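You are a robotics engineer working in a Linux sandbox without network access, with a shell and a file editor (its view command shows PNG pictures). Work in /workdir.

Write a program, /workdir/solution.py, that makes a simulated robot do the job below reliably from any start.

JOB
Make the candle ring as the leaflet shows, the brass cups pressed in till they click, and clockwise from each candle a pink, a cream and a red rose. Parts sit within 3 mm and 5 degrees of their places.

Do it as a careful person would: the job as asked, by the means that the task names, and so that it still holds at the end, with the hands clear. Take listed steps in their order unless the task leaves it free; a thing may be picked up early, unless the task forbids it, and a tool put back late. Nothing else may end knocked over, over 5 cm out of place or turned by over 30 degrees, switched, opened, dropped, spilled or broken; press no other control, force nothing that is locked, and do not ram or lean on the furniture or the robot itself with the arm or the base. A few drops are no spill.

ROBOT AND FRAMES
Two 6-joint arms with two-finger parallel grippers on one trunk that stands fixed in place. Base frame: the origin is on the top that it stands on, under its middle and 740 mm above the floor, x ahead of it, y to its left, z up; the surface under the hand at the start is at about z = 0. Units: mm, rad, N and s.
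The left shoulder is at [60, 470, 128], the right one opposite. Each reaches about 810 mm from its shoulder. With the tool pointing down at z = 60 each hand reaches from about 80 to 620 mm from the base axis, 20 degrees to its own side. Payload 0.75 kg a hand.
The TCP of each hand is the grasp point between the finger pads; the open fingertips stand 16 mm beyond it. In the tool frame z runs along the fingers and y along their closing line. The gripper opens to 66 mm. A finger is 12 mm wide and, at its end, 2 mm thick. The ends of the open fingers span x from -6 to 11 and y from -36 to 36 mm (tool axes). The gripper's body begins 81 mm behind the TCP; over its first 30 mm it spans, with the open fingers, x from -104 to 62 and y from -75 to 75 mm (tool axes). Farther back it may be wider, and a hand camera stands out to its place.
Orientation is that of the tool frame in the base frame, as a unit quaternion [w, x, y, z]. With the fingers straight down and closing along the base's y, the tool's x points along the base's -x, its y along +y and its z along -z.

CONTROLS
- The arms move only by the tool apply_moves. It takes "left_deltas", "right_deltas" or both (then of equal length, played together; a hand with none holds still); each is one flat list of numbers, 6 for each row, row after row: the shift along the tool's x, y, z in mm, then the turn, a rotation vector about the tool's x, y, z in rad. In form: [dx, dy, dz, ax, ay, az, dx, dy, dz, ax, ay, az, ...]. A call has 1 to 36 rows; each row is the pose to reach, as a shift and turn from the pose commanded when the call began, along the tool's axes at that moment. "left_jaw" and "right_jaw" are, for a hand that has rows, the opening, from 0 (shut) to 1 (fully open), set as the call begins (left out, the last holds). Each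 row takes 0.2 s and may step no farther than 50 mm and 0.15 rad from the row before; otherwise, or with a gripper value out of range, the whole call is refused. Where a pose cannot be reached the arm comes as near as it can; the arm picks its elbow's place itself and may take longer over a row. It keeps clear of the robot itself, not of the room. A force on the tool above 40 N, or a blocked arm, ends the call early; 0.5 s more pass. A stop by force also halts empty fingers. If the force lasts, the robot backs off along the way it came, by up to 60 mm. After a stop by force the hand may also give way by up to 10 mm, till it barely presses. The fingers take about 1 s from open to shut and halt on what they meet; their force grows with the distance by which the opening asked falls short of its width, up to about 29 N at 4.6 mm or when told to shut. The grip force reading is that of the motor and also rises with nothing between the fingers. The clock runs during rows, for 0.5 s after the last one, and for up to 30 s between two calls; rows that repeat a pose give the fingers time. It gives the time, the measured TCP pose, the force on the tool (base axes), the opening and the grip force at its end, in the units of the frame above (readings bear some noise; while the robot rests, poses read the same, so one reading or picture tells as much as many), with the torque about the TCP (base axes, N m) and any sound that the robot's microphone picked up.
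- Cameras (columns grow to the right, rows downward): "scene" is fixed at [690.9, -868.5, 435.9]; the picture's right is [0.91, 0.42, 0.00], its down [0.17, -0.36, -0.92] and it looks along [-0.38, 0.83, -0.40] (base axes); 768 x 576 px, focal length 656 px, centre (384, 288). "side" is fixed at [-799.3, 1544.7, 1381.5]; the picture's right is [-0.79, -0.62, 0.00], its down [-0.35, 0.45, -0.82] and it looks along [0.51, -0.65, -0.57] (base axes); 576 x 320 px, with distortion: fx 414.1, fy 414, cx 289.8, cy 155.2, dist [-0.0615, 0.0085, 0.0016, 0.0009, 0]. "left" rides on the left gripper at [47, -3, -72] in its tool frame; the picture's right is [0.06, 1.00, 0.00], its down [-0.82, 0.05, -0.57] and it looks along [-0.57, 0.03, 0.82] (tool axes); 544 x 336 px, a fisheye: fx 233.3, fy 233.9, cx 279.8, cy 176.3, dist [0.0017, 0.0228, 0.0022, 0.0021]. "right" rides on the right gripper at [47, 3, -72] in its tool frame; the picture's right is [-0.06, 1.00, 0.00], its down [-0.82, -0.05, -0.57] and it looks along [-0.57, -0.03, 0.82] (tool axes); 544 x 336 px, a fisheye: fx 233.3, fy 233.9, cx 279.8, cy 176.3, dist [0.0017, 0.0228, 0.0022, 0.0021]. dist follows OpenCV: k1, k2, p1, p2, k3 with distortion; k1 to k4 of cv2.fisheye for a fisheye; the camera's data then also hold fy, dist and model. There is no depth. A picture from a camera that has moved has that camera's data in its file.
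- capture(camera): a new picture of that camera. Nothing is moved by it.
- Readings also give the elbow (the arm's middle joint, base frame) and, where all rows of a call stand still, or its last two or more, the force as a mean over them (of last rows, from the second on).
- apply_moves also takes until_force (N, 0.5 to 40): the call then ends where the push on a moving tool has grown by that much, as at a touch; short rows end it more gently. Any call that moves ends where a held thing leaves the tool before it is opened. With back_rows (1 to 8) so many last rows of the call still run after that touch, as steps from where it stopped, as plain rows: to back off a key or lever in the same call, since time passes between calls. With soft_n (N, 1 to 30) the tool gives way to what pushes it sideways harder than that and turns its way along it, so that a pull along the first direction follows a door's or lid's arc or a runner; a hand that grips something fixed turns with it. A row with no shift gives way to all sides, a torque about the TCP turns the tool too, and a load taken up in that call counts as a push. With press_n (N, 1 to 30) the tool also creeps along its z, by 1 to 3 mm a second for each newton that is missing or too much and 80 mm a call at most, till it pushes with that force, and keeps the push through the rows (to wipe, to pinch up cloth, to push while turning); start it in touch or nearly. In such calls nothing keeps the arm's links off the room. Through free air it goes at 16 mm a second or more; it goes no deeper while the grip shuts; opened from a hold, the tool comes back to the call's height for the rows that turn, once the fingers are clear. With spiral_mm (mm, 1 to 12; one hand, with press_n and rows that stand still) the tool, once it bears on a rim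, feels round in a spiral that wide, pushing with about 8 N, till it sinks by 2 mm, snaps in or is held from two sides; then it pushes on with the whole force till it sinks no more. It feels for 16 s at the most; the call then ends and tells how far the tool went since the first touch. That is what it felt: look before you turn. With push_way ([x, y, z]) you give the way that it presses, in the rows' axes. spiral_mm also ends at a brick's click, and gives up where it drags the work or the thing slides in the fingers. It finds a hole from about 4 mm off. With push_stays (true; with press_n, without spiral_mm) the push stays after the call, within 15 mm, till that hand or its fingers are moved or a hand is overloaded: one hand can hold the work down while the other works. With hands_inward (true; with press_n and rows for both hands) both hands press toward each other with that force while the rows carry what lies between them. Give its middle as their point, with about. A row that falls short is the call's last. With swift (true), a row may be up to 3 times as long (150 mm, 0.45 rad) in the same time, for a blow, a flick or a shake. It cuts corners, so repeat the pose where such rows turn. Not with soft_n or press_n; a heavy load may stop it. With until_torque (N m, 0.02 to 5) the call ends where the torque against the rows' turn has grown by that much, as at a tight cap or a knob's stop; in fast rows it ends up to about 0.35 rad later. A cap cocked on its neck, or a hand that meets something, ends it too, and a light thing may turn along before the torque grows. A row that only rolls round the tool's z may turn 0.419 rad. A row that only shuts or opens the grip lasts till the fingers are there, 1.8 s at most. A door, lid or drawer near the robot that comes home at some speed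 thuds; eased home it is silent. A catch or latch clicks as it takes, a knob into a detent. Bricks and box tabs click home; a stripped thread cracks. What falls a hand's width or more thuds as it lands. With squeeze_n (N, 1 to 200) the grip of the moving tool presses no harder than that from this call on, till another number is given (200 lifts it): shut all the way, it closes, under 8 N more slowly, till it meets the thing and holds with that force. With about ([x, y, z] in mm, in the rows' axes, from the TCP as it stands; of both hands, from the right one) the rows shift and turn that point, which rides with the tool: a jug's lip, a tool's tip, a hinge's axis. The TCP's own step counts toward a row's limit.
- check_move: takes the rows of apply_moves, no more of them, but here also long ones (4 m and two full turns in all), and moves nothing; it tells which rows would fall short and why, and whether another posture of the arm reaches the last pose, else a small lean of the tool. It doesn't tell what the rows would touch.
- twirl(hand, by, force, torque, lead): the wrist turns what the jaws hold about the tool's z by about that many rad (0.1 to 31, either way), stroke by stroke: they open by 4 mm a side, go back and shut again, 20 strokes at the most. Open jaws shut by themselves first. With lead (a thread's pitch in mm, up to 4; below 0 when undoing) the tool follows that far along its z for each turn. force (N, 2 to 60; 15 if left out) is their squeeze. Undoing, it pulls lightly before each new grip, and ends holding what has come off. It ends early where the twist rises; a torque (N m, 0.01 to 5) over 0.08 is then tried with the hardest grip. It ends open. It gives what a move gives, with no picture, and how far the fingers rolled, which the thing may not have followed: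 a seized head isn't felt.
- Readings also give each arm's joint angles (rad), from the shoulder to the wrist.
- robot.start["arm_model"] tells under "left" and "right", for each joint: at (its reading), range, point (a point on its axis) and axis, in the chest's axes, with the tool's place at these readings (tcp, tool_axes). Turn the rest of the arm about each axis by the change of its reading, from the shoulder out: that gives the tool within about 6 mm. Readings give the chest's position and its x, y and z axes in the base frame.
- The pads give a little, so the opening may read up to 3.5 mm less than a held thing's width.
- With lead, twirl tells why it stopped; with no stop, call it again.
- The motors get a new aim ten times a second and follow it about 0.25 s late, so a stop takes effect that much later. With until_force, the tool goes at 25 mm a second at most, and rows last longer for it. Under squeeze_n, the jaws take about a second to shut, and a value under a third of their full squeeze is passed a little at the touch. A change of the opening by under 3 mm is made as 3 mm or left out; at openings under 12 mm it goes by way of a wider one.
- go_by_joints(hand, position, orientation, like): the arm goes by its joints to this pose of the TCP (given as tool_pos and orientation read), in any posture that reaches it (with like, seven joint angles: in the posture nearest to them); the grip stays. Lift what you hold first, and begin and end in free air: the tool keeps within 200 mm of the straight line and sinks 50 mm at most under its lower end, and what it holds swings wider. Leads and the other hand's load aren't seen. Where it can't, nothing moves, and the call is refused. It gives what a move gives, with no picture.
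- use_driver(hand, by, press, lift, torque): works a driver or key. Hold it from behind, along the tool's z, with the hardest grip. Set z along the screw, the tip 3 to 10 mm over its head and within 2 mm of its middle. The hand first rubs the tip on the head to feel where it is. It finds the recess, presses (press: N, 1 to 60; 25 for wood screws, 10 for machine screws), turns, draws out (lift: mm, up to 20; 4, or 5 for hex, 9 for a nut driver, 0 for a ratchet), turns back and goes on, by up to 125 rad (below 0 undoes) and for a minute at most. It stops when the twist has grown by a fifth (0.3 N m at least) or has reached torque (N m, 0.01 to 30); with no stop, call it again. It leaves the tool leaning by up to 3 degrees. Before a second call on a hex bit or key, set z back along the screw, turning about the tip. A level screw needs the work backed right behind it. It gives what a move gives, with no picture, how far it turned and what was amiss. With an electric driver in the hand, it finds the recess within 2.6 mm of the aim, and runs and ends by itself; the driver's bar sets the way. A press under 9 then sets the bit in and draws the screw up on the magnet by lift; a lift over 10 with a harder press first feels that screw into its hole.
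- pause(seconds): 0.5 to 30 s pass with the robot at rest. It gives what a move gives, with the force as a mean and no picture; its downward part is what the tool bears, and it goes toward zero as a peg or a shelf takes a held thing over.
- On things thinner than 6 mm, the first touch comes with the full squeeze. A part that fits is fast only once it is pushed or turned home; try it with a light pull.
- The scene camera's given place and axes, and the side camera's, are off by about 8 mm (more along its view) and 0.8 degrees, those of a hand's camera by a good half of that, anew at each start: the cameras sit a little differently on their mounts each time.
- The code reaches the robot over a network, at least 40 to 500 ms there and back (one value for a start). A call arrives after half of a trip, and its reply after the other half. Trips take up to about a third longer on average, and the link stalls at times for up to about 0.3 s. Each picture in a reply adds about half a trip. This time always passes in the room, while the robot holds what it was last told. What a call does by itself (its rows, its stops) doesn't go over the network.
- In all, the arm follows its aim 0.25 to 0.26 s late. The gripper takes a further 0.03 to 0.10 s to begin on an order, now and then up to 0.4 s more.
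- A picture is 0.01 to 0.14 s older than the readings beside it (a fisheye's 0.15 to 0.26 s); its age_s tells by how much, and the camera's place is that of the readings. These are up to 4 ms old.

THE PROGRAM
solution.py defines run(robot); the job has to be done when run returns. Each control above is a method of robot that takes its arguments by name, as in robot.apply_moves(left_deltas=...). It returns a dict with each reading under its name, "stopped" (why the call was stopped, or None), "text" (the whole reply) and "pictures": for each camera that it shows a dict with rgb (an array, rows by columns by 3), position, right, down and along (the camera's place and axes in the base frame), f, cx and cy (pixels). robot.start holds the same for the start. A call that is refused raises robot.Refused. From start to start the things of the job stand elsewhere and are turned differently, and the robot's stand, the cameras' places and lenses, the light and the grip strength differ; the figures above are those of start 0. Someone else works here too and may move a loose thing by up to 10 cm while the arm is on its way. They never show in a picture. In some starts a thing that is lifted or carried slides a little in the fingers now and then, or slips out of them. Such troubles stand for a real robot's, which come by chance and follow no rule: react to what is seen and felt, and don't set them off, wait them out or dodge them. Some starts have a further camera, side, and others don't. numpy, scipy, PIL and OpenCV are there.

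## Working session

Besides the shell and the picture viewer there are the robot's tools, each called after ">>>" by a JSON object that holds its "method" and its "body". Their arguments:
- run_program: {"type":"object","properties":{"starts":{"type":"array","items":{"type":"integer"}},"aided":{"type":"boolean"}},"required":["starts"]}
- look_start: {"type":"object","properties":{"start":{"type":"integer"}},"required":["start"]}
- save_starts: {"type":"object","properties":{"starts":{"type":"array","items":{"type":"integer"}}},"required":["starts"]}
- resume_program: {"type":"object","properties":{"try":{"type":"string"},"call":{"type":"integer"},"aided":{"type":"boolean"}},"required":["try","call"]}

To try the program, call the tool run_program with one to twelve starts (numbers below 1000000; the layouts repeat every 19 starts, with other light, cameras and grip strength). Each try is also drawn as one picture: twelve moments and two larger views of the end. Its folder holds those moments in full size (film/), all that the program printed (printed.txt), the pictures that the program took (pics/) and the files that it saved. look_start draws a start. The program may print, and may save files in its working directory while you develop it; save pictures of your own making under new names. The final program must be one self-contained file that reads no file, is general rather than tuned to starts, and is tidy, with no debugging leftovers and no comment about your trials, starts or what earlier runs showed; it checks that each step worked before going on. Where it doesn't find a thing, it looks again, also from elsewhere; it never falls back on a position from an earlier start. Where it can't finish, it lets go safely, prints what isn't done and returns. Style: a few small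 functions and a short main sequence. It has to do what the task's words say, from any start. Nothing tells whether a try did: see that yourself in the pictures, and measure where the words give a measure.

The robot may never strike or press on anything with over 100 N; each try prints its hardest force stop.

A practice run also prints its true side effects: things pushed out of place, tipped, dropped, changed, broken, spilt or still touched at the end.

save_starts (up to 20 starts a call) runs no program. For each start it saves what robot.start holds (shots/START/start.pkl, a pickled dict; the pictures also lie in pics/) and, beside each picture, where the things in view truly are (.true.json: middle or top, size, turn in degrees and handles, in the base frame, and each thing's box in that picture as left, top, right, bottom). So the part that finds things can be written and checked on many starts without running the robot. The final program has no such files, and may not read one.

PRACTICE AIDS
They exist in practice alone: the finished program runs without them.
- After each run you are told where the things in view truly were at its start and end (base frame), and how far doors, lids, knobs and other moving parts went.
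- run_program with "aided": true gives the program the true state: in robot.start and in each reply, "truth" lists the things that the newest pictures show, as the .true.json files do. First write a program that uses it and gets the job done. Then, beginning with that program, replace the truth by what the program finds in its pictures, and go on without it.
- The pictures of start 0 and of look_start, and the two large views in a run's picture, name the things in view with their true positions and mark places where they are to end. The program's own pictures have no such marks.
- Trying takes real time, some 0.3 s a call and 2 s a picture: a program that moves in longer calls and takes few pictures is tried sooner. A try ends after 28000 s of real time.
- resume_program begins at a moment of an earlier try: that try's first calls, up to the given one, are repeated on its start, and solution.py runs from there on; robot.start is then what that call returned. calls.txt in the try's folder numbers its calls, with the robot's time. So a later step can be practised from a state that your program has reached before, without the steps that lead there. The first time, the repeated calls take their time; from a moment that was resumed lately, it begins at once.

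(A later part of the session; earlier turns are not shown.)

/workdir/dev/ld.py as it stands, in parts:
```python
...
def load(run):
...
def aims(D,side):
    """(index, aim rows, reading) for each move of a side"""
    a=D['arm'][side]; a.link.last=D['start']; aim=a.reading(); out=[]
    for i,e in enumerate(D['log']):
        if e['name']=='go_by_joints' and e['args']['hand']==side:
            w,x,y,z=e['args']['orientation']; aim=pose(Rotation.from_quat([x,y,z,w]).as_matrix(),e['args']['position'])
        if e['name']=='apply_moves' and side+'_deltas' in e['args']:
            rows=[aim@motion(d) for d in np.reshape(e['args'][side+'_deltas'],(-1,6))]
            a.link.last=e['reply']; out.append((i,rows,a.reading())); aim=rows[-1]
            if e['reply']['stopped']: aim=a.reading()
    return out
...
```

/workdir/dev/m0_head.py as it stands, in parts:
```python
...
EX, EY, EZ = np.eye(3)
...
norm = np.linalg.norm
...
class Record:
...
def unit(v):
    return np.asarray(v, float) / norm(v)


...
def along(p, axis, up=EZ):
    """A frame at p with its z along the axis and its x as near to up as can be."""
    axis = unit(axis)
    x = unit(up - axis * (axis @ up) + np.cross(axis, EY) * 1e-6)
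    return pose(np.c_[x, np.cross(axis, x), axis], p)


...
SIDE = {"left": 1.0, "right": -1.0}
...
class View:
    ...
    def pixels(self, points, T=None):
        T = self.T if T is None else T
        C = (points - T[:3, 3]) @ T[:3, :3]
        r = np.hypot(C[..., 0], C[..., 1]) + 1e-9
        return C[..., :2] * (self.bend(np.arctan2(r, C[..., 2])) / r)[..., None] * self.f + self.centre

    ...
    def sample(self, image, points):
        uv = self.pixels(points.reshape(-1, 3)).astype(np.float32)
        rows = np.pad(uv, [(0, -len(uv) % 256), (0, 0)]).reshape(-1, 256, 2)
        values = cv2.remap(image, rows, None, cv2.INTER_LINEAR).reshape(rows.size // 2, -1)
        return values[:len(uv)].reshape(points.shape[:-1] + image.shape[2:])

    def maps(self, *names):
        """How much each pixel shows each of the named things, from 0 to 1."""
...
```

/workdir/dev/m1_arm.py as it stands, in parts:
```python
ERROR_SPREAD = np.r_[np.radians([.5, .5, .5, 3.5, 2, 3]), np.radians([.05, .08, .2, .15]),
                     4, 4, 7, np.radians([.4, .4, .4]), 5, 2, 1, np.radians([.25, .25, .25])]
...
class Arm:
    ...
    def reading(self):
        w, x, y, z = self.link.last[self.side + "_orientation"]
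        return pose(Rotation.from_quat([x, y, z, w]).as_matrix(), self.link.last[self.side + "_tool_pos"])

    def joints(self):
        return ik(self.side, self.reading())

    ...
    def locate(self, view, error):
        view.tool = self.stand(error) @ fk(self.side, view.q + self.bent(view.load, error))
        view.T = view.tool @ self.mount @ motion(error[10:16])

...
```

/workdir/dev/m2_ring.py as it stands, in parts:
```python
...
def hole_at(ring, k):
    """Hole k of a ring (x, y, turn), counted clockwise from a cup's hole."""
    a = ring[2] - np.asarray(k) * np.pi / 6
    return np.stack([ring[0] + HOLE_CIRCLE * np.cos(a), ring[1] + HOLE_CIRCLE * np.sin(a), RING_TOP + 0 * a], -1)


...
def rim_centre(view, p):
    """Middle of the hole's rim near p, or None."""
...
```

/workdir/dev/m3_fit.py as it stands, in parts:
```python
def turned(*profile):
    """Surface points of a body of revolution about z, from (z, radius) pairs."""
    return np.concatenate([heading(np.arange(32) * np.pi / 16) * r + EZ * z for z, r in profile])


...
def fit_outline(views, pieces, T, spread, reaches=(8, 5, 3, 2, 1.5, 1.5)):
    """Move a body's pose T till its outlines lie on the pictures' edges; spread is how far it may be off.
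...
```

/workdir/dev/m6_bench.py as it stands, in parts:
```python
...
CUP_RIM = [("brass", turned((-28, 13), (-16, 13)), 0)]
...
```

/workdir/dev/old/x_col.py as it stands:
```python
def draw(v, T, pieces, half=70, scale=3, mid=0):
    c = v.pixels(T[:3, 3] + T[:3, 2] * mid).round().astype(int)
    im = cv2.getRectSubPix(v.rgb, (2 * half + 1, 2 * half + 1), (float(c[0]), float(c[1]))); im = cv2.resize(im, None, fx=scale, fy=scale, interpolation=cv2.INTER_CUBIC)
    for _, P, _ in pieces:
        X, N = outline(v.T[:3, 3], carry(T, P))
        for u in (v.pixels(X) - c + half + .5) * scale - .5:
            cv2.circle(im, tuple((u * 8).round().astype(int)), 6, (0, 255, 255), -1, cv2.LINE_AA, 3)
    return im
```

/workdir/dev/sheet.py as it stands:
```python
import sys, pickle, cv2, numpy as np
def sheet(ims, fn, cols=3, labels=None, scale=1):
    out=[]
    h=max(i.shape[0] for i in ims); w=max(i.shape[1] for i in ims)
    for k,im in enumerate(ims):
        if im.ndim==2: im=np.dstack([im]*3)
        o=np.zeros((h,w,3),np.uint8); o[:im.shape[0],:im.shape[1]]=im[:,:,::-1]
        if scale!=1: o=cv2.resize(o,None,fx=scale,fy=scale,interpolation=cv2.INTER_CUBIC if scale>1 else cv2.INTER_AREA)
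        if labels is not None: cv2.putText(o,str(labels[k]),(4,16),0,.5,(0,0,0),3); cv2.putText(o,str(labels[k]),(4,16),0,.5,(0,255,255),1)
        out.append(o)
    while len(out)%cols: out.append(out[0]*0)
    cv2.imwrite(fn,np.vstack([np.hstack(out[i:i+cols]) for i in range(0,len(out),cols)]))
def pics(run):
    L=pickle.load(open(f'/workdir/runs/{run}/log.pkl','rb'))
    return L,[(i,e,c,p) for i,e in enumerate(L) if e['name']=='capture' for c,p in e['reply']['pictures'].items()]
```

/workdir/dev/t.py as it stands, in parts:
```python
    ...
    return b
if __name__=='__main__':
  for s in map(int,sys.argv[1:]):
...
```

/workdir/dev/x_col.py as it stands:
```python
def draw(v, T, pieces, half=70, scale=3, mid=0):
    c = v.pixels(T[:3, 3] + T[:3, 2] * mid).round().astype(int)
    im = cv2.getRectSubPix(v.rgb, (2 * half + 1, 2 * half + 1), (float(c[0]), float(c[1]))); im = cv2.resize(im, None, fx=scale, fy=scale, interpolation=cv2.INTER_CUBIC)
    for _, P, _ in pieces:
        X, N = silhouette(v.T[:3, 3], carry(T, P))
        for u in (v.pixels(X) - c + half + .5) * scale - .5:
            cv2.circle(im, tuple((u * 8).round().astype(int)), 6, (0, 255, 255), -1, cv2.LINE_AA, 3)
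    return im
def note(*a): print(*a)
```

```bash
cd /workdir/dev; cat > k1.py <<'E'
from ld import *
def marks(run):
    f=f'/tmp/marks_{run}.pkl'
    D=load(run); V=D['V']; ep=0; M=[]; was=False; ring=D['snaps'][min(D['snaps'])]['ring']
    for i,e in enumerate(D['log']):
        if i in D['snaps']: ring=D['snaps'][i]['ring']
        if e['name']=='apply_moves':
            low=any(e['reply'][s+'_tool_pos'][2]<125 and norm(np.array(e['reply'][s+'_tool_pos'][:2])-ring[:2])<135 and s+'_deltas' in e['args'] for s in SIDE)
            if low and not was: ep+=1
            was=low
        if i in V and not was:
            v=V[i]; ks=[];uv=[]
            for k in range(12):
                h=hole_at(ring,k)
                if (k%4 or i<90) and unit(v.T[:3,3]-h)[2]>.45 and norm(v.T[:3,3]-h)<340 and (p:=rim_centre(v,h)) is not None and norm(p-h)<7: ks.append(k); uv.append(v.pixels(p))
            if len(ks)>=2: M.append(Record(i=i,v=v,ep=ep,k=np.array(ks),uv=np.array(uv),ring=ring,held=D['log'][i]['held']))
    eps=sorted({m.ep for m in M})
    for m in M: m.ep=eps.index(m.ep)
    return D,M,len(eps)
def fit(D,M,ne,use=lambda m:True):
    arms=list(D['arm'].values()); n=len(ERROR_SPREAD); R0=np.array([[m.ring for m in M if m.ep==e][0] for e in range(ne)])
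    def off(x,MM):
        for a,s in zip(arms,x[3*ne:].reshape(2,n)): a.error=s*ERROR_SPREAD
        R=R0+x[:3*ne].reshape(ne,3)*[1,1,.01]; o=[]
        for m in MM: m.v.arm.locate(m.v,m.v.arm.error); o.append(m.v.pixels(hole_at(R[m.ep],m.k))-m.uv)
        return o
    U=[m for m in M if use(m)]
    def f(x):
        o=np.concatenate(off(x,U)).ravel(); return np.r_[o/.25/(1+o**2)**.25,x[3*ne:],x[:3*ne]/10]
    x=least_squares(f,np.r_[np.zeros(3*ne),*(a.error/ERROR_SPREAD for a in arms)],method='lm',max_nfev=800).x
    return x,off(x,M)
if __name__=='__main__':
    D,M,ne=marks(sys.argv[1]); print(len(M),ne)
    for a in D['arm'].values(): print(a.side,a.error/ERROR_SPREAD)
    x,O=fit(D,M,ne); print(x[3*ne:].reshape(2,-1)); print(x[:3*ne].reshape(-1,3).T)
    print('rms',np.sqrt(np.mean(np.concatenate(O)**2)))
    for m,o in zip(M,O):
        if norm(o.mean(0))>.6 or m.held: print(m.i,m.ep,m.v.arm.side,m.v.q,m.v.load,len(o),o.mean(0),o.std(0),m.held and m.held[0])
E
export OMP_NUM_THREADS=1; (python k1.py 018_start1 > o1.txt &  python k1.py 018_start0 > o2.txt; wait); cat o1.txt; head -32 o2.txt
```

```text
133 15
left [-0.4  -0.1  -0.14  0.48 -0.09 -0.71  0.41  0.04 -0.97 -0.17  0.53  0.5   0.28  0.3   1.3   0.98  0.56  0.28  0.46 -0.14 -0.31  0.2 ]
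right [ 0.51  0.56  0.05 -0.43 -0.48 -1.03  0.72 -0.42 -4.73  0.66 -0.98  1.1   0.21 -0.39  0.46  0.26 -0.56 -0.28 -0.13 -0.15 -0.28  0.26]
[[-0.48  0.19 -0.34  0.5   0.01 -0.72  0.41 -0.43 -0.62 -0.24  0.53  0.47  0.24  0.2   1.39  1.04  0.37 -0.1  -1.22 -0.45 -1.04  0.24]
 [ 0.26 -0.63  0.58 -0.42 -0.35 -1.06  0.31 -1.11 -0.13  0.8  -0.66  0.87  0.72 -0.19  0.01 -0.1  -0.57  0.1  -0.04 -0.63  0.91  0.13]]
[[-0.54 -0.27 -0.34 -0.15 -0.02  0.89  0.78  1.09  0.98  0.9   0.82  0.36 -1.67  0.57  0.71]
 [-0.75 -0.35 -0.65 -0.83 -0.89  1.06  0.97  0.91  1.19  0.88  1.06 -0.34 -2.94  0.16  0.7 ]
 [ 0.03 -0.13  0.01 -0.15 -0.11  0.22  0.23  0.15  0.23  0.27  0.25  0.04 -0.08  1.15  1.18]]
rms 0.3038968138096735
49 0 right [ 1.02  0.45  1.07  0.02  1.52 -0.18] [ 6.91  3.3  -0.03  0.14] 10 [ 0.36 -1.98] [0.24 0.29] None
110 0 left [ 0.92  0.42  0.97 -0.02  1.84  0.14] [6.64 3.14 0.02 0.02] 4 [-0.13 -0.64] [0.38 0.06] None
141 0 right [ 0.75  0.2   1.23  0.38  1.74 -1.56] [ 5.45  3.1  -0.3  -0.01] 2 [ 0.92 -0.1 ] [0.08 0.08] None
195 0 right [ 1.25  0.47  0.95 -0.11  1.85  2.31] [ 6.72  2.99  0.12 -0.13] 4 [-0.06 -0.18] [0.09 0.07] cup
294 5 right [ 1.3   0.61  0.73 -0.27  2.07  2.3 ] [ 7.19  2.86  0.19 -0.2 ] 3 [-0.   -0.01] [0.05 0.09] cup
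398 11 right [1.12 0.28 1.25 0.17 1.52 2.22] [ 5.92  3.17 -0.04  0.01] 3 [-0.21 -0.  ] [0.04 0.03] cup
408 11 right [ 1.21  0.4   1.06 -0.04  1.74  2.3 ] [ 6.45  3.05  0.08 -0.09] 5 [-0.08  0.16] [0.1  0.05] cup
412 11 right [ 1.21  0.4   1.06 -0.04  1.74  2.3 ] [ 6.45  3.05  0.08 -0.09] 5 [-0.06  0.14] [0.11 0.07] cup
416 11 right [ 1.21  0.4   1.06 -0.04  1.73  2.3 ] [ 6.44  3.06  0.08 -0.09] 5 [-0.05 -0.01] [0.1  0.07] cup
420 11 right [ 1.21  0.4   1.06 -0.04  1.74  2.3 ] [ 6.44  3.05  0.08 -0.09] 5 [-0.13  0.01] [0.07 0.07] cup
424 11 right [ 1.21  0.4   1.06 -0.04  1.74  2.3 ] [ 6.44  3.05  0.08 -0.09] 4 [0.25 0.02] [0.11 0.06] cup
428 11 right [ 1.21  0.4   1.06 -0.04  1.74  2.3 ] [ 6.44  3.05  0.08 -0.09] 4 [0.04 0.08] [0.07 0.09] cup
432 11 right [ 1.21  0.4   1.06 -0.04  1.74  2.3 ] [ 6.46  3.05  0.08 -0.09] 5 [ 0.12 -0.02] [0.03 0.07] cup
537 11 left [ 1.2   0.37  1.11 -0.03  1.67  2.28] [ 6.32  3.09  0.08 -0.06] 4 [ 0.07 -0.19] [0.37 0.16] cup
704 14 right [0.38 0.32 1.34 0.62 1.38 1.75] [ 6.2   3.2  -0.29  0.02] 4 [ 0.67 -0.43] [0.11 0.13] None
140 9
left [ 0.88  0.47 -0.37 -0.26 -0.82  0.92  0.09 -0.27 -1.85  0.21  1.55 -0.23  0.14 -1.51 -0.51 -0.67 -0.57 -0.07  0.06 -0.01 -0.25 -0.44]
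right [-0.07  0.05  0.85 -0.08  0.04  0.33  0.15 -0.28 -0.36 -0.77  0.18 -0.82 -0.57 -0.02 -0.8  -0.53  0.57  0.07  0.07 -0.12 -0.75 -0.03]
[[ 0.8   0.37 -0.79 -0.24 -0.76  0.9   0.08  0.62 -0.54 -1.22  1.48 -0.18  0.13 -1.5  -0.4  -0.58 -0.51 -0.22 -0.29 -0.03 -0.26 -0.4 ]
 [-0.06 -0.05  1.   -0.09  0.04  0.33  0.22 -0.53  0.43  0.59  0.09 -0.89 -0.51 -0.08 -0.71 -0.45  0.5   0.21  0.36 -0.23 -0.73 -0.03]]
[[-0.07 -0.01  0.51  0.96 -0.28 -0.32 -0.11 -0.16 -0.17]
 [ 0.13  0.05 -0.19  0.54 -0.08  0.22  0.23 -0.18 -0.08]
 [ 0.01  0.07 -0.38  0.32  0.48  0.51 -0.11  0.21  0.07]]
rms 0.2236131183225565
101 0 right [1.14 0.28 1.26 0.15 1.5  2.15] [ 5.96  3.18 -0.02  0.02] 4 [-0.07  0.14] [0.04 0.06] cup
119 0 right [0.84 0.12 1.78 1.05 1.13 1.44] [ 5.01  3.15 -0.42 -0.05] 2 [-0.04 -0.13] [0.01 0.09] cup
158 1 right [ 1.26  0.47  0.96 -0.14  1.83  2.25] [ 6.72  3.01  0.14 -0.12] 6 [0.07 0.03] [0.12 0.13] cup
177 1 right [0.84 0.13 1.77 1.05 1.13 1.43] [ 5.06  3.15 -0.42 -0.05] 2 [ 0.16 -0.07] [0.14 0.09] cup
219 2 right [ 1.32  0.6   0.76 -0.28  2.02  2.24] [ 7.2   2.89  0.21 -0.19] 6 [0.02 0.02] [0.23 0.1 ] cup
238 2 right [0.83 0.12 1.78 1.06 1.14 1.42] [ 5.03  3.14 -0.42 -0.05] 2 [ 0.28 -0.03] [0.08 0.08] cup
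313 5 right [0.86 0.11 1.74 0.97 1.13 1.53] [ 5.03  3.19 -0.4  -0.01] 2 [-0.03 -0.18] [0.11 0.07] collar
543 6 left [ 1.36  0.8   0.71 -0.06  1.53  0.53] [8.36 3.29 0.08 0.13] 3 [0.16 0.62] [0.36 0.18] None
570 7 left [0.78 0.16 1.85 1.3  1.2  1.05] [ 5.12  2.99 -0.47 -0.18] 2 [-0.16 -0.06] [0.04 0.04] collar
574 7 left [0.77 0.17 1.85 1.3  1.21 1.04] [ 5.13  2.99 -0.47 -0.18] 3 [ 0.06 -0.11] [0.05 0.07] collar
578 7 left [0.78 0.17 1.85 1.29 1.21 1.05] [ 5.13  2.99 -0.47 -0.18] 2 [0.06 0.2 ] [0.   0.02] collar
582 7 left [0.77 0.17 1.85 1.29 1.2  1.05] [ 5.13  2.99 -0.47 -0.18] 3 [-0.06 -0.01] [0.09 0.13] collar
586 7 left [0.77 0.16 1.85 1.3  1.2  1.04] [ 5.12  2.99 -0.47 -0.18] 3 [ 0.01 -0.06] [0.08 0.25] collar
590 7 left [0.77 0.17 1.85 1.29 1.21 1.05] [ 5.14  2.99 -0.47 -0.18] 2 [0.11 0.22] [0.06 0.02] collar
594 7 left [0.77 0.17 1.85 1.29 1.21 1.05] [ 5.13  2.99 -0.47 -0.18] 2 [0.02 0.16] [0.   0.08] collar
716 8 right [0.86 0.12 1.74 0.98 1.14 1.48] [ 5.05  3.19 -0.4  -0.01] 2 [-0.03  0.01] [0.02 0.04] collar
720 8 right [0.86 0.12 1.74 0.98 1.13 1.49] [ 5.06  3.19 -0.4  -0.01] 2 [-0.04  0.03] [0.08 0.04] collar
724 8 right [0.86 0.12 1.74 0.98 1.14 1.48] [ 5.06  3.18 -0.4  -0.02] 2 [ 0.05 -0.1 ] [0.06 0.01] collar
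728 8 right [0.86 0.12 1.74 0.98 1.13 1.48] [ 5.06  3.18 -0.4  -0.02] 2 [0.04 0.03] [0.04 0.04] collar
732 8 right [0.86 0.12 1.74 0.98 1.13 1.48] [ 5.06  3.18 -0.4  -0.02] 2 [-0.02  0.06] [0.02 0.03] collar
736 8 right [0.86 0.12 1.74 0.98 1.13 1.48] [ 5.06  3.18 -0.4  -0.02] 2 [-0.09 -0.1 ] [0.04 0.  ] collar
740 8 right [0.86 0.12 1.74 0.98 1.13 1.48] [ 5.08  3.18 -0.4  -0.02] 2 [0.05 0.09] [0.03 0.01] collar
```

```bash
cd /workdir/dev; cat > k2.py <<'E'
from ld import *
D=load(sys.argv[1]); V=D['V']; L=D['log']
out=[]
for i,v in V.items():
    e=L[i-1]
    if e['name']=='apply_moves' and v.arm.side+'_deltas' in e['args']:
        v.arm.link.last=e['reply']; dq=(v.q-v.arm.joints())*1000; out.append(abs(dq).max())
        if abs(dq).max()>1.5 or i in (47,49,51,145): print(i,v.arm.side,dq,L[i]['reply']['pictures'][v.arm.side].get('age_s'),len(e['args'][v.arm.side+'_deltas'])//6, e['reply']['time'], L[i]['reply'].get('time'))
print(np.percentile(out,[50,90,99,100])); print(L[49]['reply'].keys(), L[49]['reply']['text'])
ims=[V[i].rgb for i in (49,145)]; sheet(ims,'/workdir/v/a.png',2,['49','145'])
print(V[49].q,V[145].q,V[47].q,V[143].q)
E
python k2.py 018_start1
```

```text
4 left [-0.3   0.19 -1.5  -1.97  0.54  0.97] 0.171 29 11.3 None
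8 left [-0.45  0.86 -1.89 -1.4   2.66  0.25] 0.161 10 16.8 None
10 left [ 0.23 -0.15  0.14 -1.9   0.18  1.79] 0.183 6 18.7 None
12 left [-0.55  1.47 -1.4   0.23  1.55 -1.2 ] 0.183 10 21.5 None
14 left [-1.09  2.21 -3.83  0.65  4.12 -1.52] 0.172 8 23.8 None
16 left [-0.86  3.31 -7.07 -0.79  5.88 -0.78] 0.16 7 26.0 None
18 left [-1.89 -0.75  0.5   1.28  0.89 -0.99] 0.173 16 29.9 None
20 left [-0.75  2.83 -4.84  0.06  3.3   0.9 ] 0.175 14 33.5 None
22 left [-1.02  2.96 -4.4   0.56  3.89 -0.66] 0.164 8 35.9 None
24 left [-1.55  1.25 -1.1   0.57  2.44 -1.88] 0.175 12 39.0 None
26 left [-0.09  2.57 -2.5  -0.95  2.29 -0.21] 0.18 20 43.8 None
28 left [-0.52  1.38 -2.65 -1.06  1.52  1.01] 0.162 14 47.3 None
32 left [ 3.54  1.4  -1.04 -2.33  1.37  4.05] 0.166 14 53.4 None
34 left [ 1.65  1.83 -1.24 -2.37  0.86  1.21] 0.188 7 55.6 None
36 left [ 1.48  2.34 -4.26 -2.04  3.81  2.88] 0.186 6 57.5 None
38 left [ 3.32 -0.21  1.55 -3.5   0.31  4.71] 0.179 16 61.5 None
40 left [ 3.75  2.18 -0.45 -1.7   1.24  3.53] 0.191 14 65.0 None
42 left [-0.52  0.87 -1.51  0.23 -0.62 -0.6 ] 0.167 30 71.8 None
45 right [ 0.93 -1.12  1.8  -0.54 -1.53  1.82] 0.19 26 80.8 None
47 right [ 0.73  0.35  0.33 -0.55  0.43  1.53] 0.18 10 83.6 None
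49 right [ 0.84 -0.71  1.66 -0.5  -4.52  1.89] 0.204 10 86.5 None
51 right [ 0.57 -0.81  1.76  1.67 -2.12 -0.68] 0.202 6 88.5 None
53 right [ 1.08 -1.09  2.07 -0.63 -2.31  0.87] 0.192 9 91.0 None
55 right [-0.11 -1.92  3.61  0.41 -1.59  0.32] 0.177 8 93.4 None
57 right [ 0.21 -1.    2.28  0.63 -2.32  0.62] 0.176 7 95.6 None
59 right [-0.47  0.29  0.6   2.57  0.1  -1.63] 0.176 16 99.6 None
61 right [-0.51 -2.31  4.93  1.56 -2.89  0.21] 0.178 14 103.1 None
63 right [ 0.55 -2.42  5.63  1.43 -4.46 -0.86] 0.177 8 105.6 None
65 right [ 1.31 -0.99  2.19 -0.06 -1.54  1.55] 0.201 12 108.7 None
67 right [ 0.96 -1.04  2.18 -0.52 -0.12  0.21] 0.172 20 113.5 None
69 right [ 1.1  -2.26  4.91 -0.75 -3.17  1.67] 0.188 14 117.0 None
73 right [-1.37 -2.39  2.33  0.31 -1.01  0.14] 0.183 14 123.2 None
75 right [-0.33 -2.88  4.17  0.28 -3.32  0.62] 0.194 7 125.4 None
77 right [-0.4  -1.3   2.84 -0.89 -2.24  1.97] 0.192 6 127.3 None
79 right [-1.51 -2.07  1.17  1.12 -1.9  -2.2 ] 0.185 16 131.3 None
81 right [-0.54 -1.11  1.74 -1.69 -0.86  0.31] 0.187 14 134.8 None
83 right [-0.51 -1.18  3.71  0.12 -1.51  1.21] 0.187 30 141.6 None
86 right [ 1.18  0.84 -0.03  0.35  0.74  1.55] 0.185 16 169.9 None
88 right [ 0.94 -0.32  1.51 -0.25 -1.85  2.34] 0.201 22 175.1 None
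100 left [ 0.44  0.87 -2.31 -2.21  0.63  0.9 ] 0.179 26 201.6 None
102 left [-0.08  3.17 -6.04 -1.92  5.04 -1.  ] 0.18 12 204.8 None
104 left [-0.38  3.06 -5.6  -0.51  5.81  0.38] 0.19 10 207.5 None
106 left [-0.25 -0.18  0.09 -0.12  1.54 -0.34] 0.189 8 209.9 None
108 left [ 0.26  1.47 -3.4  -1.29  3.46  1.71] 0.179 10 212.7 None
110 left [-0.52  3.68 -5.97 -0.73  3.18 -0.34] 0.168 8 215.0 None
112 left [-1.14  2.99 -4.52  0.32  3.89 -0.95] 0.168 9 217.6 None
114 left [-0.69  1.68 -2.43  0.51  2.71 -0.48] 0.16 14 221.1 None
116 left [-0.52  2.58 -5.21 -1.5   4.27  0.82] 0.184 12 224.3 None
118 left [-1.65  0.95 -1.12  0.26  1.44  0.01] 0.161 10 227.0 None
120 left [-1.58  1.64 -1.32 -0.91  2.07 -0.68] 0.185 12 230.2 None
122 left [-0.24  1.77 -2.13 -0.1   1.48  0.12] 0.176 20 234.9 None
124 left [ 0.29  1.88 -2.48 -1.56  1.96 -0.33] 0.167 12 238.1 None
126 left [ 0.63  0.25 -1.27 -2.22  1.63  1.54] 0.18 10 240.8 None
128 left [ 4.49  1.87 -1.11 -1.74  0.94  3.4 ] 0.182 14 244.4 None
130 left [ 1.36  0.86 -1.62 -2.18  2.03  3.08] 0.171 7 246.6 None
132 left [ 1.63  1.86 -1.86 -2.17  1.59  1.93] 0.179 7 248.7 None
134 left [ 2.38 -0.46  0.54 -2.6   0.56  2.2 ] 0.19 18 253.1 None
136 left [ 1.23  2.18 -1.13 -1.31  0.89  1.69] 0.183 17 257.3 None
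138 left [-0.88  1.23 -1.88  0.16  0.08 -0.09] 0.191 26 263.2 None
141 right [ 1.22 -1.62  2.11 -0.51 -2.71  2.02] 0.192 28 272.5 None
143 right [ 0.51 -1.1   2.46 -1.14 -0.72  2.08] 0.199 12 275.6 None
145 right [ 1.11 -0.44  1.16 -1.51 -0.98  2.25] 0.186 10 278.4 None
147 right [ 1.09  0.63 -0.28 -1.47 -0.05  2.44] 0.174 6 280.4 None
149 right [ 0.74  0.02  0.62 -0.76 -0.94  2.98] 0.197 10 283.1 None
153 right [ 0.09 -2.95  5.44  0.8  -3.6  -0.49] 0.186 7 288.1 None
155 right [ 0.4  -1.13  3.16  1.62 -2.31  0.16] 0.179 16 292.0 None
157 right [-0.04 -0.43  1.32  2.04  1.16  0.49] 0.181 14 295.6 None
159 right [ 0.22 -0.84  2.5   0.87 -0.96 -1.1 ] 0.203 8 297.9 None
163 right [-0.32 -1.22  1.89  0.36  1.74 -0.61] 0.189 20 306.0 None
165 right [ 0.71 -2.53  4.96  0.14 -3.27  1.34] 0.2 12 309.2 None
167 right [ 1.49 -0.86  2.22 -1.5  -2.06  4.4 ] 0.189 8 311.5 None
169 right [ 1.55 -0.64  1.47 -1.46 -0.53  2.24] 0.204 14 315.1 None
171 right [-0.08 -0.83  1.69 -0.57 -0.56  1.03] 0.189 7 317.2 None
175 right [-3.4  -1.12  1.55  3.06 -2.1  -1.38] 0.179 18 323.8 None
177 right [-0.37 -3.25  2.15 -1.68  0.08 -1.7 ] 0.181 15 327.6 None
179 right [-0.93 -1.66  2.45  2.81 -1.47  0.75] 0.2 30 334.3 None
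182 right [-0.25 -2.35  4.87  0.22 -2.79  0.56] 0.189 30 362.9 None
212 left [-1.65  1.14 -2.12 -0.3   1.76  0.73] 0.177 22 423.5 None
215 left [ 0.48  0.74 -1.78 -0.98  4.23  1.65] 0.187 22 429.2 None
217 right [ 0.48  0.9  -0.52  0.07 -0.21  1.73] 0.198 30 435.9 None
221 left [-0.62  1.59 -4.   -1.86  2.33  1.54] 0.177 24 448.5 None
224 left [-0.27 -0.08  0.   -0.3   2.15  0.25] 0.178 24 454.4 None
230 left [-1.09  2.85 -5.65 -0.74  2.56  1.82] 0.178 24 473.9 None
233 left [-0.03  0.09 -0.63 -1.88  1.58  1.22] 0.171 15 478.0 None
235 right [0.74 0.33 0.35 1.88 1.42 1.17] 0.183 24 483.5 None
245 left [-0.92  2.04 -4.   -1.83  2.22  1.54] 0.164 15 501.4 None
248 left [-0.35  0.37 -1.6  -1.17  2.24  1.43] 0.169 19 506.3 None
250 right [ 0.92 -0.66  1.19 -2.67 -1.5   2.6 ] 0.178 25 512.1 None
254 left [-0.75  3.4  -6.79 -1.06  4.06  1.89] 0.166 19 522.9 None
257 left [-0.33 -0.8  -0.43 -0.41  3.09  0.89] 0.16 24 528.8 None
259 right [ 0.78  1.02 -1.75 -0.11 -2.05  1.56] 0.183 26 534.9 None
281 right [-1.4  -1.39  3.38  2.17 -3.2  -0.56] 0.188 19 568.7 None
283 right [-0.27 -0.54  1.84  1.27 -0.79 -0.57] 0.193 20 573.5 None
293 left [-1.49  3.29 -5.69 -0.71  2.85  2.34] 0.186 30 597.6 None
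311 left [-0.59  3.38 -6.17 -1.32  3.1   2.54] 0.169 28 633.5 None
314 left [-0.64 -0.51 -0.38 -0.67  2.36 -0.4 ] 0.183 18 638.1 None
316 right [ 1.54  0.81 -1.5  -3.24  0.41  4.67] 0.192 25 643.9 None
320 left [-1.01  0.79 -2.49 -2.25  0.63  0.84] 0.162 16 654.2 None
329 left [-0.9   3.89 -7.38 -1.64  3.77  1.79] 0.186 18 674.0 None
332 left [-0.4  -0.34 -0.62 -0.35  2.58 -0.69] 0.167 18 678.6 None
338 left [-1.23  0.63 -1.41 -1.66  0.47  0.42] 0.18 18 695.0 None
341 left [-0.72 -0.69  0.77 -2.22  1.57  2.31] 0.168 18 699.7 None
343 right [-0.98  0.82 -0.94  2.75  0.44 -2.92] 0.174 26 705.7 None
347 left [-0.84  1.76 -3.77 -2.49  2.03  1.34] 0.176 18 715.7 None
350 left [ 0.01  0.61 -1.49 -3.74  1.75  2.87] 0.168 11 718.9 None
352 right [-1.13 -0.32 -0.41  3.03 -1.27 -2.42] 0.198 29 725.5 None
356 left [-1.64  3.83 -6.86 -0.68  3.02  0.63] 0.165 12 735.8 None
359 left [-1.06  0.77 -2.27  0.03  4.25 -0.14] 0.19 18 740.6 None
361 right [ 0.38  0.55 -0.    0.49 -2.19  0.15] 0.199 25 746.4 None
381 right [-0.19  0.04  0.78  3.43 -0.35 -1.44] 0.191 7 773.7 None
387 right [ 0.89  0.22  1.24  1.74 -2.09  1.05] 0.204 21 787.6 None
397 left [-0.97 -0.05 -1.15 -3.81  0.94  2.57] 0.161 25 807.7 None
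407 left [-1.27  2.34 -3.87 -0.48  1.09  0.41] 0.184 26 829.9 None
411 left [-1.3   1.5  -2.59 -1.06  0.15  0.81] 0.162 4 833.1 None
419 left [-1.18  1.18 -3.04 -3.21  1.23  1.83] 0.186 7 840.4 None
423 left [-1.83  0.43 -1.1  -2.64  1.5  -0.41] 0.188 4 843.6 None
427 left [-0.93  1.53 -2.99 -2.99  0.92  0.5 ] 0.189 4 846.9 None
431 left [-0.87  0.87 -2.17 -2.79  1.26  1.22] 0.18 4 850.1 None
443 left [ 0.56  1.08 -2.95 -3.3   1.39  1.17] 0.16 26 883.5 None
445 left [ 0.66  3.47 -6.62 -2.71  4.43  0.57] 0.171 11 886.5 None
447 left [ 0.58  2.4  -5.15 -1.59  5.61  2.16] 0.182 12 889.7 None
449 left [-0.99  0.82 -1.15  0.89  0.47 -1.76] 0.17 7 891.8 None
451 left [ 0.66  0.44 -0.94 -1.78  1.69  0.82] 0.169 8 894.2 None
453 left [ 0.28  4.97 -8.08 -0.8   5.03  1.98] 0.169 10 897.0 None
455 left [-0.37  2.38 -3.36 -0.45  3.04 -0.15] 0.178 7 899.1 None
457 left [-1.87 -0.08 -0.43  1.58  1.24 -2.58] 0.168 18 903.5 None
459 left [-0.41  2.63 -4.91 -0.27  3.04  0.56] 0.17 13 906.9 None
461 left [-0.47  1.72 -3.26 -0.44  2.86  1.02] 0.169 8 909.2 None
463 left [-1.58  1.92 -2.94 -0.18  2.86 -1.65] 0.16 12 912.4 None
465 left [ 0.51  2.25 -3.56 -1.16  2.38 -0.26] 0.176 23 917.7 None
467 left [ 0.62  1.68 -3.12 -2.25  2.63 -0.09] 0.177 12 920.9 None
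469 left [-0.88  1.69 -3.15  0.18  3.13  0.53] 0.177 9 923.6 None
471 left [ 2.65  1.51 -0.94 -1.35  0.6   3.38] 0.191 13 926.9 None
473 left [ 2.91  1.18 -0.59 -2.39  1.87  3.77] 0.18 7 929.1 None
475 left [ 1.61 -0.2  -0.57 -1.71  0.52  0.99] 0.19 10 931.8 None
477 left [ 0.86 -0.85  0.66 -0.98  0.32  2.09] 0.172 22 937.0 None
479 left [ 2.98  0.11 -1.07 -0.84  1.99  1.11] 0.167 19 941.6 None
481 left [-0.52  1.89 -3.36  0.58  2.35 -0.72] 0.159 28 947.9 None
484 right [ 0.12 -1.67  2.26  0.15 -1.32 -0.28] 0.179 26 957.1 None
486 right [ 0.01 -0.36  1.77  0.53 -0.87  2.09] 0.18 12 960.3 None
488 right [ 0.86  1.61 -2.95 -0.59  2.28  2.29] 0.19 10 963.0 None
490 right [ 1.28 -1.69  2.86 -1.65 -2.48  2.67] 0.176 9 965.6 None
492 right [ 0.97  0.76 -0.02 -0.2   0.63  2.37] 0.176 10 968.4 None
494 right [ 0.71 -1.04  2.07  0.41 -1.56  1.73] 0.189 10 971.1 None
496 right [-0.38 -1.4   3.48  2.56 -3.46 -1.27] 0.191 14 974.7 None
498 right [-0.15 -1.19  3.33  0.7  -2.25 -0.23] 0.183 14 978.2 None
500 right [-0.71 -2.86  5.01  1.96 -2.83 -1.93] 0.195 6 980.2 None
502 right [ 0.48 -1.43  2.46  1.53 -0.63 -0.  ] 0.172 12 983.3 None
504 right [ 0.05 -0.86  2.56  0.4  -0.77  1.33] 0.176 18 987.7 None
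506 right [ 0.31 -0.76  2.68 -0.15 -1.46  2.08] 0.201 14 991.2 None
508 right [ 1.02 -2.06  2.93  0.25 -2.21  1.79] 0.187 8 993.6 None
510 right [-1.71 -1.41  1.23 -0.52  0.04  0.31] 0.189 14 997.2 None
512 right [ 0.92 -0.9   2.34 -1.36 -0.57  1.9 ] 0.189 10 1000.0 None
514 right [-0.6  -2.94  4.39  0.17 -3.33  0.03] 0.187 6 1001.9 None
516 right [-0.12 -0.43  1.73 -0.11 -1.97  1.68] 0.177 18 1006.3 None
520 right [-0.79 -1.21  2.46  1.22 -2.16  1.07] 0.186 32 1016.6 None
523 left [-0.31  2.34 -3.76 -0.09  3.71  0.07] 0.188 19 1041.8 None
525 left [ 0.33  0.19 -1.01 -2.56  1.94  0.44] 0.188 23 1047.3 None
546 left [-2.34  1.13 -0.38  0.68  2.11 -2.54] 0.161 15 1091.7 None
554 right [ 0.81 -2.97  5.54 -0.47 -2.92 -0.12] 0.185 28 1106.5 None
559 left [ 0.97  0.77 -2.09 -6.56  3.88  8.45] 0.182 25 1116.9 None
563 right [ 0.71 -4.71  7.8  -1.28 -3.03 -2.1 ] 0.196 18 1127.5 None
566 right [0.4  0.57 0.21 0.82 1.86 0.83] 0.202 14 1131.7 None
568 left [ 0.89 -0.03 -1.32 -0.51  4.75  2.23] 0.179 26 1137.7 None
581 left [ 0.31  0.13 -0.11  4.04  4.15 -4.06] 0.174 7 1156.4 None
587 right [-1.18 -2.19  0.74  1.09 -0.65 -0.03] 0.178 22 1170.1 None
602 left [-0.14  0.4  -1.56 -4.02  1.4   1.72] 0.163 21 1194.9 None
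604 right [-0.34  1.95 -3.98  1.27  3.17 -0.8 ] 0.176 20 1199.7 None
608 left [-1.65  1.59 -3.04 -1.92  2.49 -0.84] 0.166 12 1208.6 None
616 left [-0.28  0.61 -1.86 -2.39 -0.29  1.58] 0.163 4 1215.7 None
620 left [-1.81  1.71 -2.68 -0.12  2.16 -0.3 ] 0.175 4 1219.3 None
624 left [-1.55  1.01 -2.22 -0.08  1.08  0.7 ] 0.164 4 1222.9 None
628 left [-1.21 -0.21 -0.63 -2.35  0.57  1.35] 0.186 4 1226.6 None
632 left [-1.77  0.5  -0.31 -0.92  0.21 -0.03] 0.164 4 1230.1 None
645 left [-0.01  2.48 -4.69 -1.15  3.2   2.23] 0.181 26 1267.7 None
647 left [-0.49  1.99 -3.48 -1.21  1.76 -0.4 ] 0.168 10 1270.5 None
649 left [ 0.17  2.37 -4.94 -1.32  4.53  0.92] 0.179 11 1273.5 None
651 left [-0.08  0.05 -0.96 -2.19  1.68  2.37] 0.191 8 1275.9 None
653 left [-0.48  2.38 -4.34 -2.21  4.48  0.77] 0.167 8 1278.2 None
655 left [-0.56  1.67 -4.3   0.32  4.18 -0.87] 0.159 14 1281.8 None
657 left [-1.84  1.63 -2.09  0.62  1.67  0.32] 0.181 8 1284.1 None
659 left [-2.66  1.11 -1.58  2.63  1.86 -2.78] 0.175 18 1288.5 None
661 left [-0.1   2.34 -4.81 -0.59  3.05  1.06] 0.177 14 1292.0 None
663 left [-1.29  2.81 -4.98 -0.12  4.85 -0.95] 0.189 8 1294.4 None
665 left [-2.61  4.1  -5.3   0.77  4.47 -0.89] 0.17 12 1297.5 None
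667 left [-0.43  2.48 -2.79 -0.9   1.58  0.5 ] 0.173 16 1301.5 None
669 left [ 0.31  3.2  -6.02 -1.92  4.28  0.95] 0.165 14 1305.0 None
671 left [ 1.53  0.19 -0.38 -2.76  0.83  2.33] 0.175 10 1307.8 None
673 left [ 1.74  1.43 -1.11 -0.68  0.76  1.45] 0.166 14 1311.4 None
675 left [ 2.34  1.25 -0.84 -1.84  0.71  2.43] 0.178 7 1313.5 None
677 left [ 1.72  2.19 -3.14 -2.52  2.29  2.23] 0.164 8 1315.9 None
679 left [ 2.21 -0.59  0.41 -2.36  0.35  3.3 ] 0.186 15 1319.7 None
681 left [ 3.39  1.77 -1.14 -1.    1.15  3.21] 0.177 12 1322.8 None
683 left [ 0.98  2.77 -4.31 -1.21  2.95  1.33] 0.187 30 1329.6 None
686 right [ 0.34 -0.92  1.89  0.74 -1.18  0.97] 0.188 28 1339.0 None
688 right [ 0.74 -4.63  7.46 -0.36 -3.99  0.72] 0.189 13 1342.4 None
690 right [ 0.31 -2.31  4.    0.29 -2.68  0.12] 0.178 8 1344.7 None
692 right [-0.07  2.36 -5.26  0.76  3.68  1.96] 0.201 8 1347.1 None
694 right [ 0.92  0.37  0.41 -0.12  0.19  2.01] 0.2 9 1349.6 None
696 right [ 0.11 -0.94  1.96 -0.06 -1.49  1.1 ] 0.189 8 1352.0 None
698 right [-0.11 -1.88  4.24  0.03 -1.9   1.05] 0.174 7 1354.1 None
700 right [ 0.16 -0.21  1.66  1.03 -1.02 -0.38] 0.187 16 1358.1 None
702 right [ 0.04 -2.39  4.84  1.23 -3.3   0.52] 0.179 14 1361.7 None
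704 right [ 0.72 -0.75  3.28  1.04 -1.11 -0.28] 0.179 10 1364.4 None
706 right [ 1.51 -0.03  0.24 -0.32 -0.61  2.57] 0.181 13 1367.8 None
708 right [ 0.27 -1.84  1.68 -0.23 -1.23 -0.56] 0.196 22 1372.9 None
710 right [ 1.79 -1.53  2.45 -0.79 -2.82  0.89] 0.177 12 1376.1 None
712 right [ 0.26 -2.38  3.18  0.06 -3.38 -0.57] 0.178 12 1379.3 None
714 right [-2.03 -2.07  1.87 -0.51 -0.41 -1.86] 0.194 14 1382.9 None
716 right [-0.28 -2.    3.23 -0.38 -1.45  1.46] 0.183 8 1385.2 None
718 right [-0.47 -0.42  1.77 -0.62 -1.1  -0.21] 0.204 6 1387.2 None
720 right [-3.4  -1.66  1.42  2.87 -2.09 -2.51] 0.197 16 1391.2 None
722 right [-0.15 -2.34  2.25 -0.69 -0.9   1.64] 0.176 16 1395.1 None
729 right [-0.48 -3.1   5.52  0.09 -1.93  0.03] 0.18 24 1431.1 None
738 left [-0.08  0.18 -1.86 -1.    4.58  0.07] 0.179 16 1446.8 None
740 right [ 0.12  1.66 -2.23  1.82  0.89 -0.15] 0.196 33 1454.5 None
744 left [-1.33  1.46 -2.89 -2.71  1.85  1.79] 0.172 23 1465.9 None
748 left [-1.29  0.87 -1.05 -1.56  1.13  1.17] 0.163 4 1469.4 None
752 left [-1.36  0.8  -1.23 -2.21  0.84  0.  ] 0.192 4 1472.9 None
756 left [-0.17 -1.65  1.83 -2.75 -2.21  0.6 ] 0.184 4 1476.5 None
760 left [-1.15  2.37 -4.05 -1.56  2.12  2.63] 0.176 4 1480.0 None
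764 left [-1.18 -0.29  0.39 -1.63 -1.48 -0.63] 0.188 4 1483.6 None
768 left [-0.7   2.05 -3.07 -2.77  1.81  1.12] 0.159 4 1487.1 None
[2.67 4.99 7.65 8.45]
dict_keys(['stopped', 'text', 'taken', 'pictures']) taken
[ 1.02  0.45  1.07  0.02  1.52 -0.18] [ 1.    0.49  0.99  0.06  1.58 -0.25] [ 1.36  0.41  0.94 -0.11  1.96 -0.57] [ 1.29  0.56  0.68 -0.1   2.1  -0.53]
```

```bash
cd /workdir/dev; cat > k3.py <<'E'
from k1 import *
D,M,ne=marks('018_start0'); x,O=fit(D,M,ne); V=D['V']
for v in V.values(): v.arm.locate(v,v.arm.error)
m=[m for m in M if 330<m.i<400][0]; ring=[q.ring for q in M if q.ep==m.ep][0]+x[3*m.ep:3*m.ep+3]*[1,1,.01]
ims=[];lab=[]
for k in (0,4,8):
    p=hole_at(ring,k); views=[v for i,v in V.items() if 322<i<404 and norm(v.T[:3,3]-p)<270 and v.sample(v.maps('scene'),p+turned((0,25))).mean()>.9]
    for r in (12.5,13,13.5):
        P=turned((-28,r),(-16,r)) if k==0 else turned((-28,r),(0,r))
        T,ag,_=fit_outline(views,[('brass',P,0)],along(p,-EZ),[3,3,3,.001,.001,.001],(3,2,1.5,1.5)); print(k,len(views),r,T[:3,3]-p,ag.mean())
    for v in sorted(views,key=lambda v:norm(v.T[:3,3]-p))[:3]:
        ims.append(cv2.resize(draw(v,along(p,-EZ),CUP_RIM+[('',turned((0,13)),0),('',turned((-28,10.5)),0)],int(26*233/norm(v.T[:3,3]-p)),8,-14),(400,400))); lab.append(str(v.i))
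for i in (273,274,302):
    v=V[i]; m=[m for m in M if m.i==i-4 or m.i==i or m.i==i-1][0:1]
    r=D['snaps'][max(k for k in D['snaps'] if k<=i)]['ring']; p=hole_at(r,0 if i<280 else 4)
    ims.append(cv2.resize(draw(v,along(p,-EZ),CUP_RIM+[('',turned((0,13)),0),('',turned((-28,10.5)),0)],int(26*233/norm(v.T[:3,3]-p)),8,-14),(400,400))); lab.append(str(v.i))
sheet(ims,'/workdir/v/a.png',3,lab)
E
python k3.py
```

```text
0 3 12.5 [-2.25  0.37  2.38] 0.8357802296591084
0 3 13 [-1.54  0.22  1.78] 0.9014154172128878
0 3 13.5 [-0.82 -0.05  1.11] 0.9408301934599876
4 3 12.5 [0.45 1.55 1.75] 0.776221886413325
4 3 13 [0.35 0.79 1.08] 0.9639329588739732
4 3 13.5 [ 0.27 -0.12  0.17] 0.9869094446686882
8 2 12.5 [-0.21 -1.83  1.84] 0.874318109631322
8 2 13 [-0.14 -1.27  1.15] 0.9693617875499478
8 2 13.5 [ 0.33 -0.83  0.75] 0.9935695601476205
```

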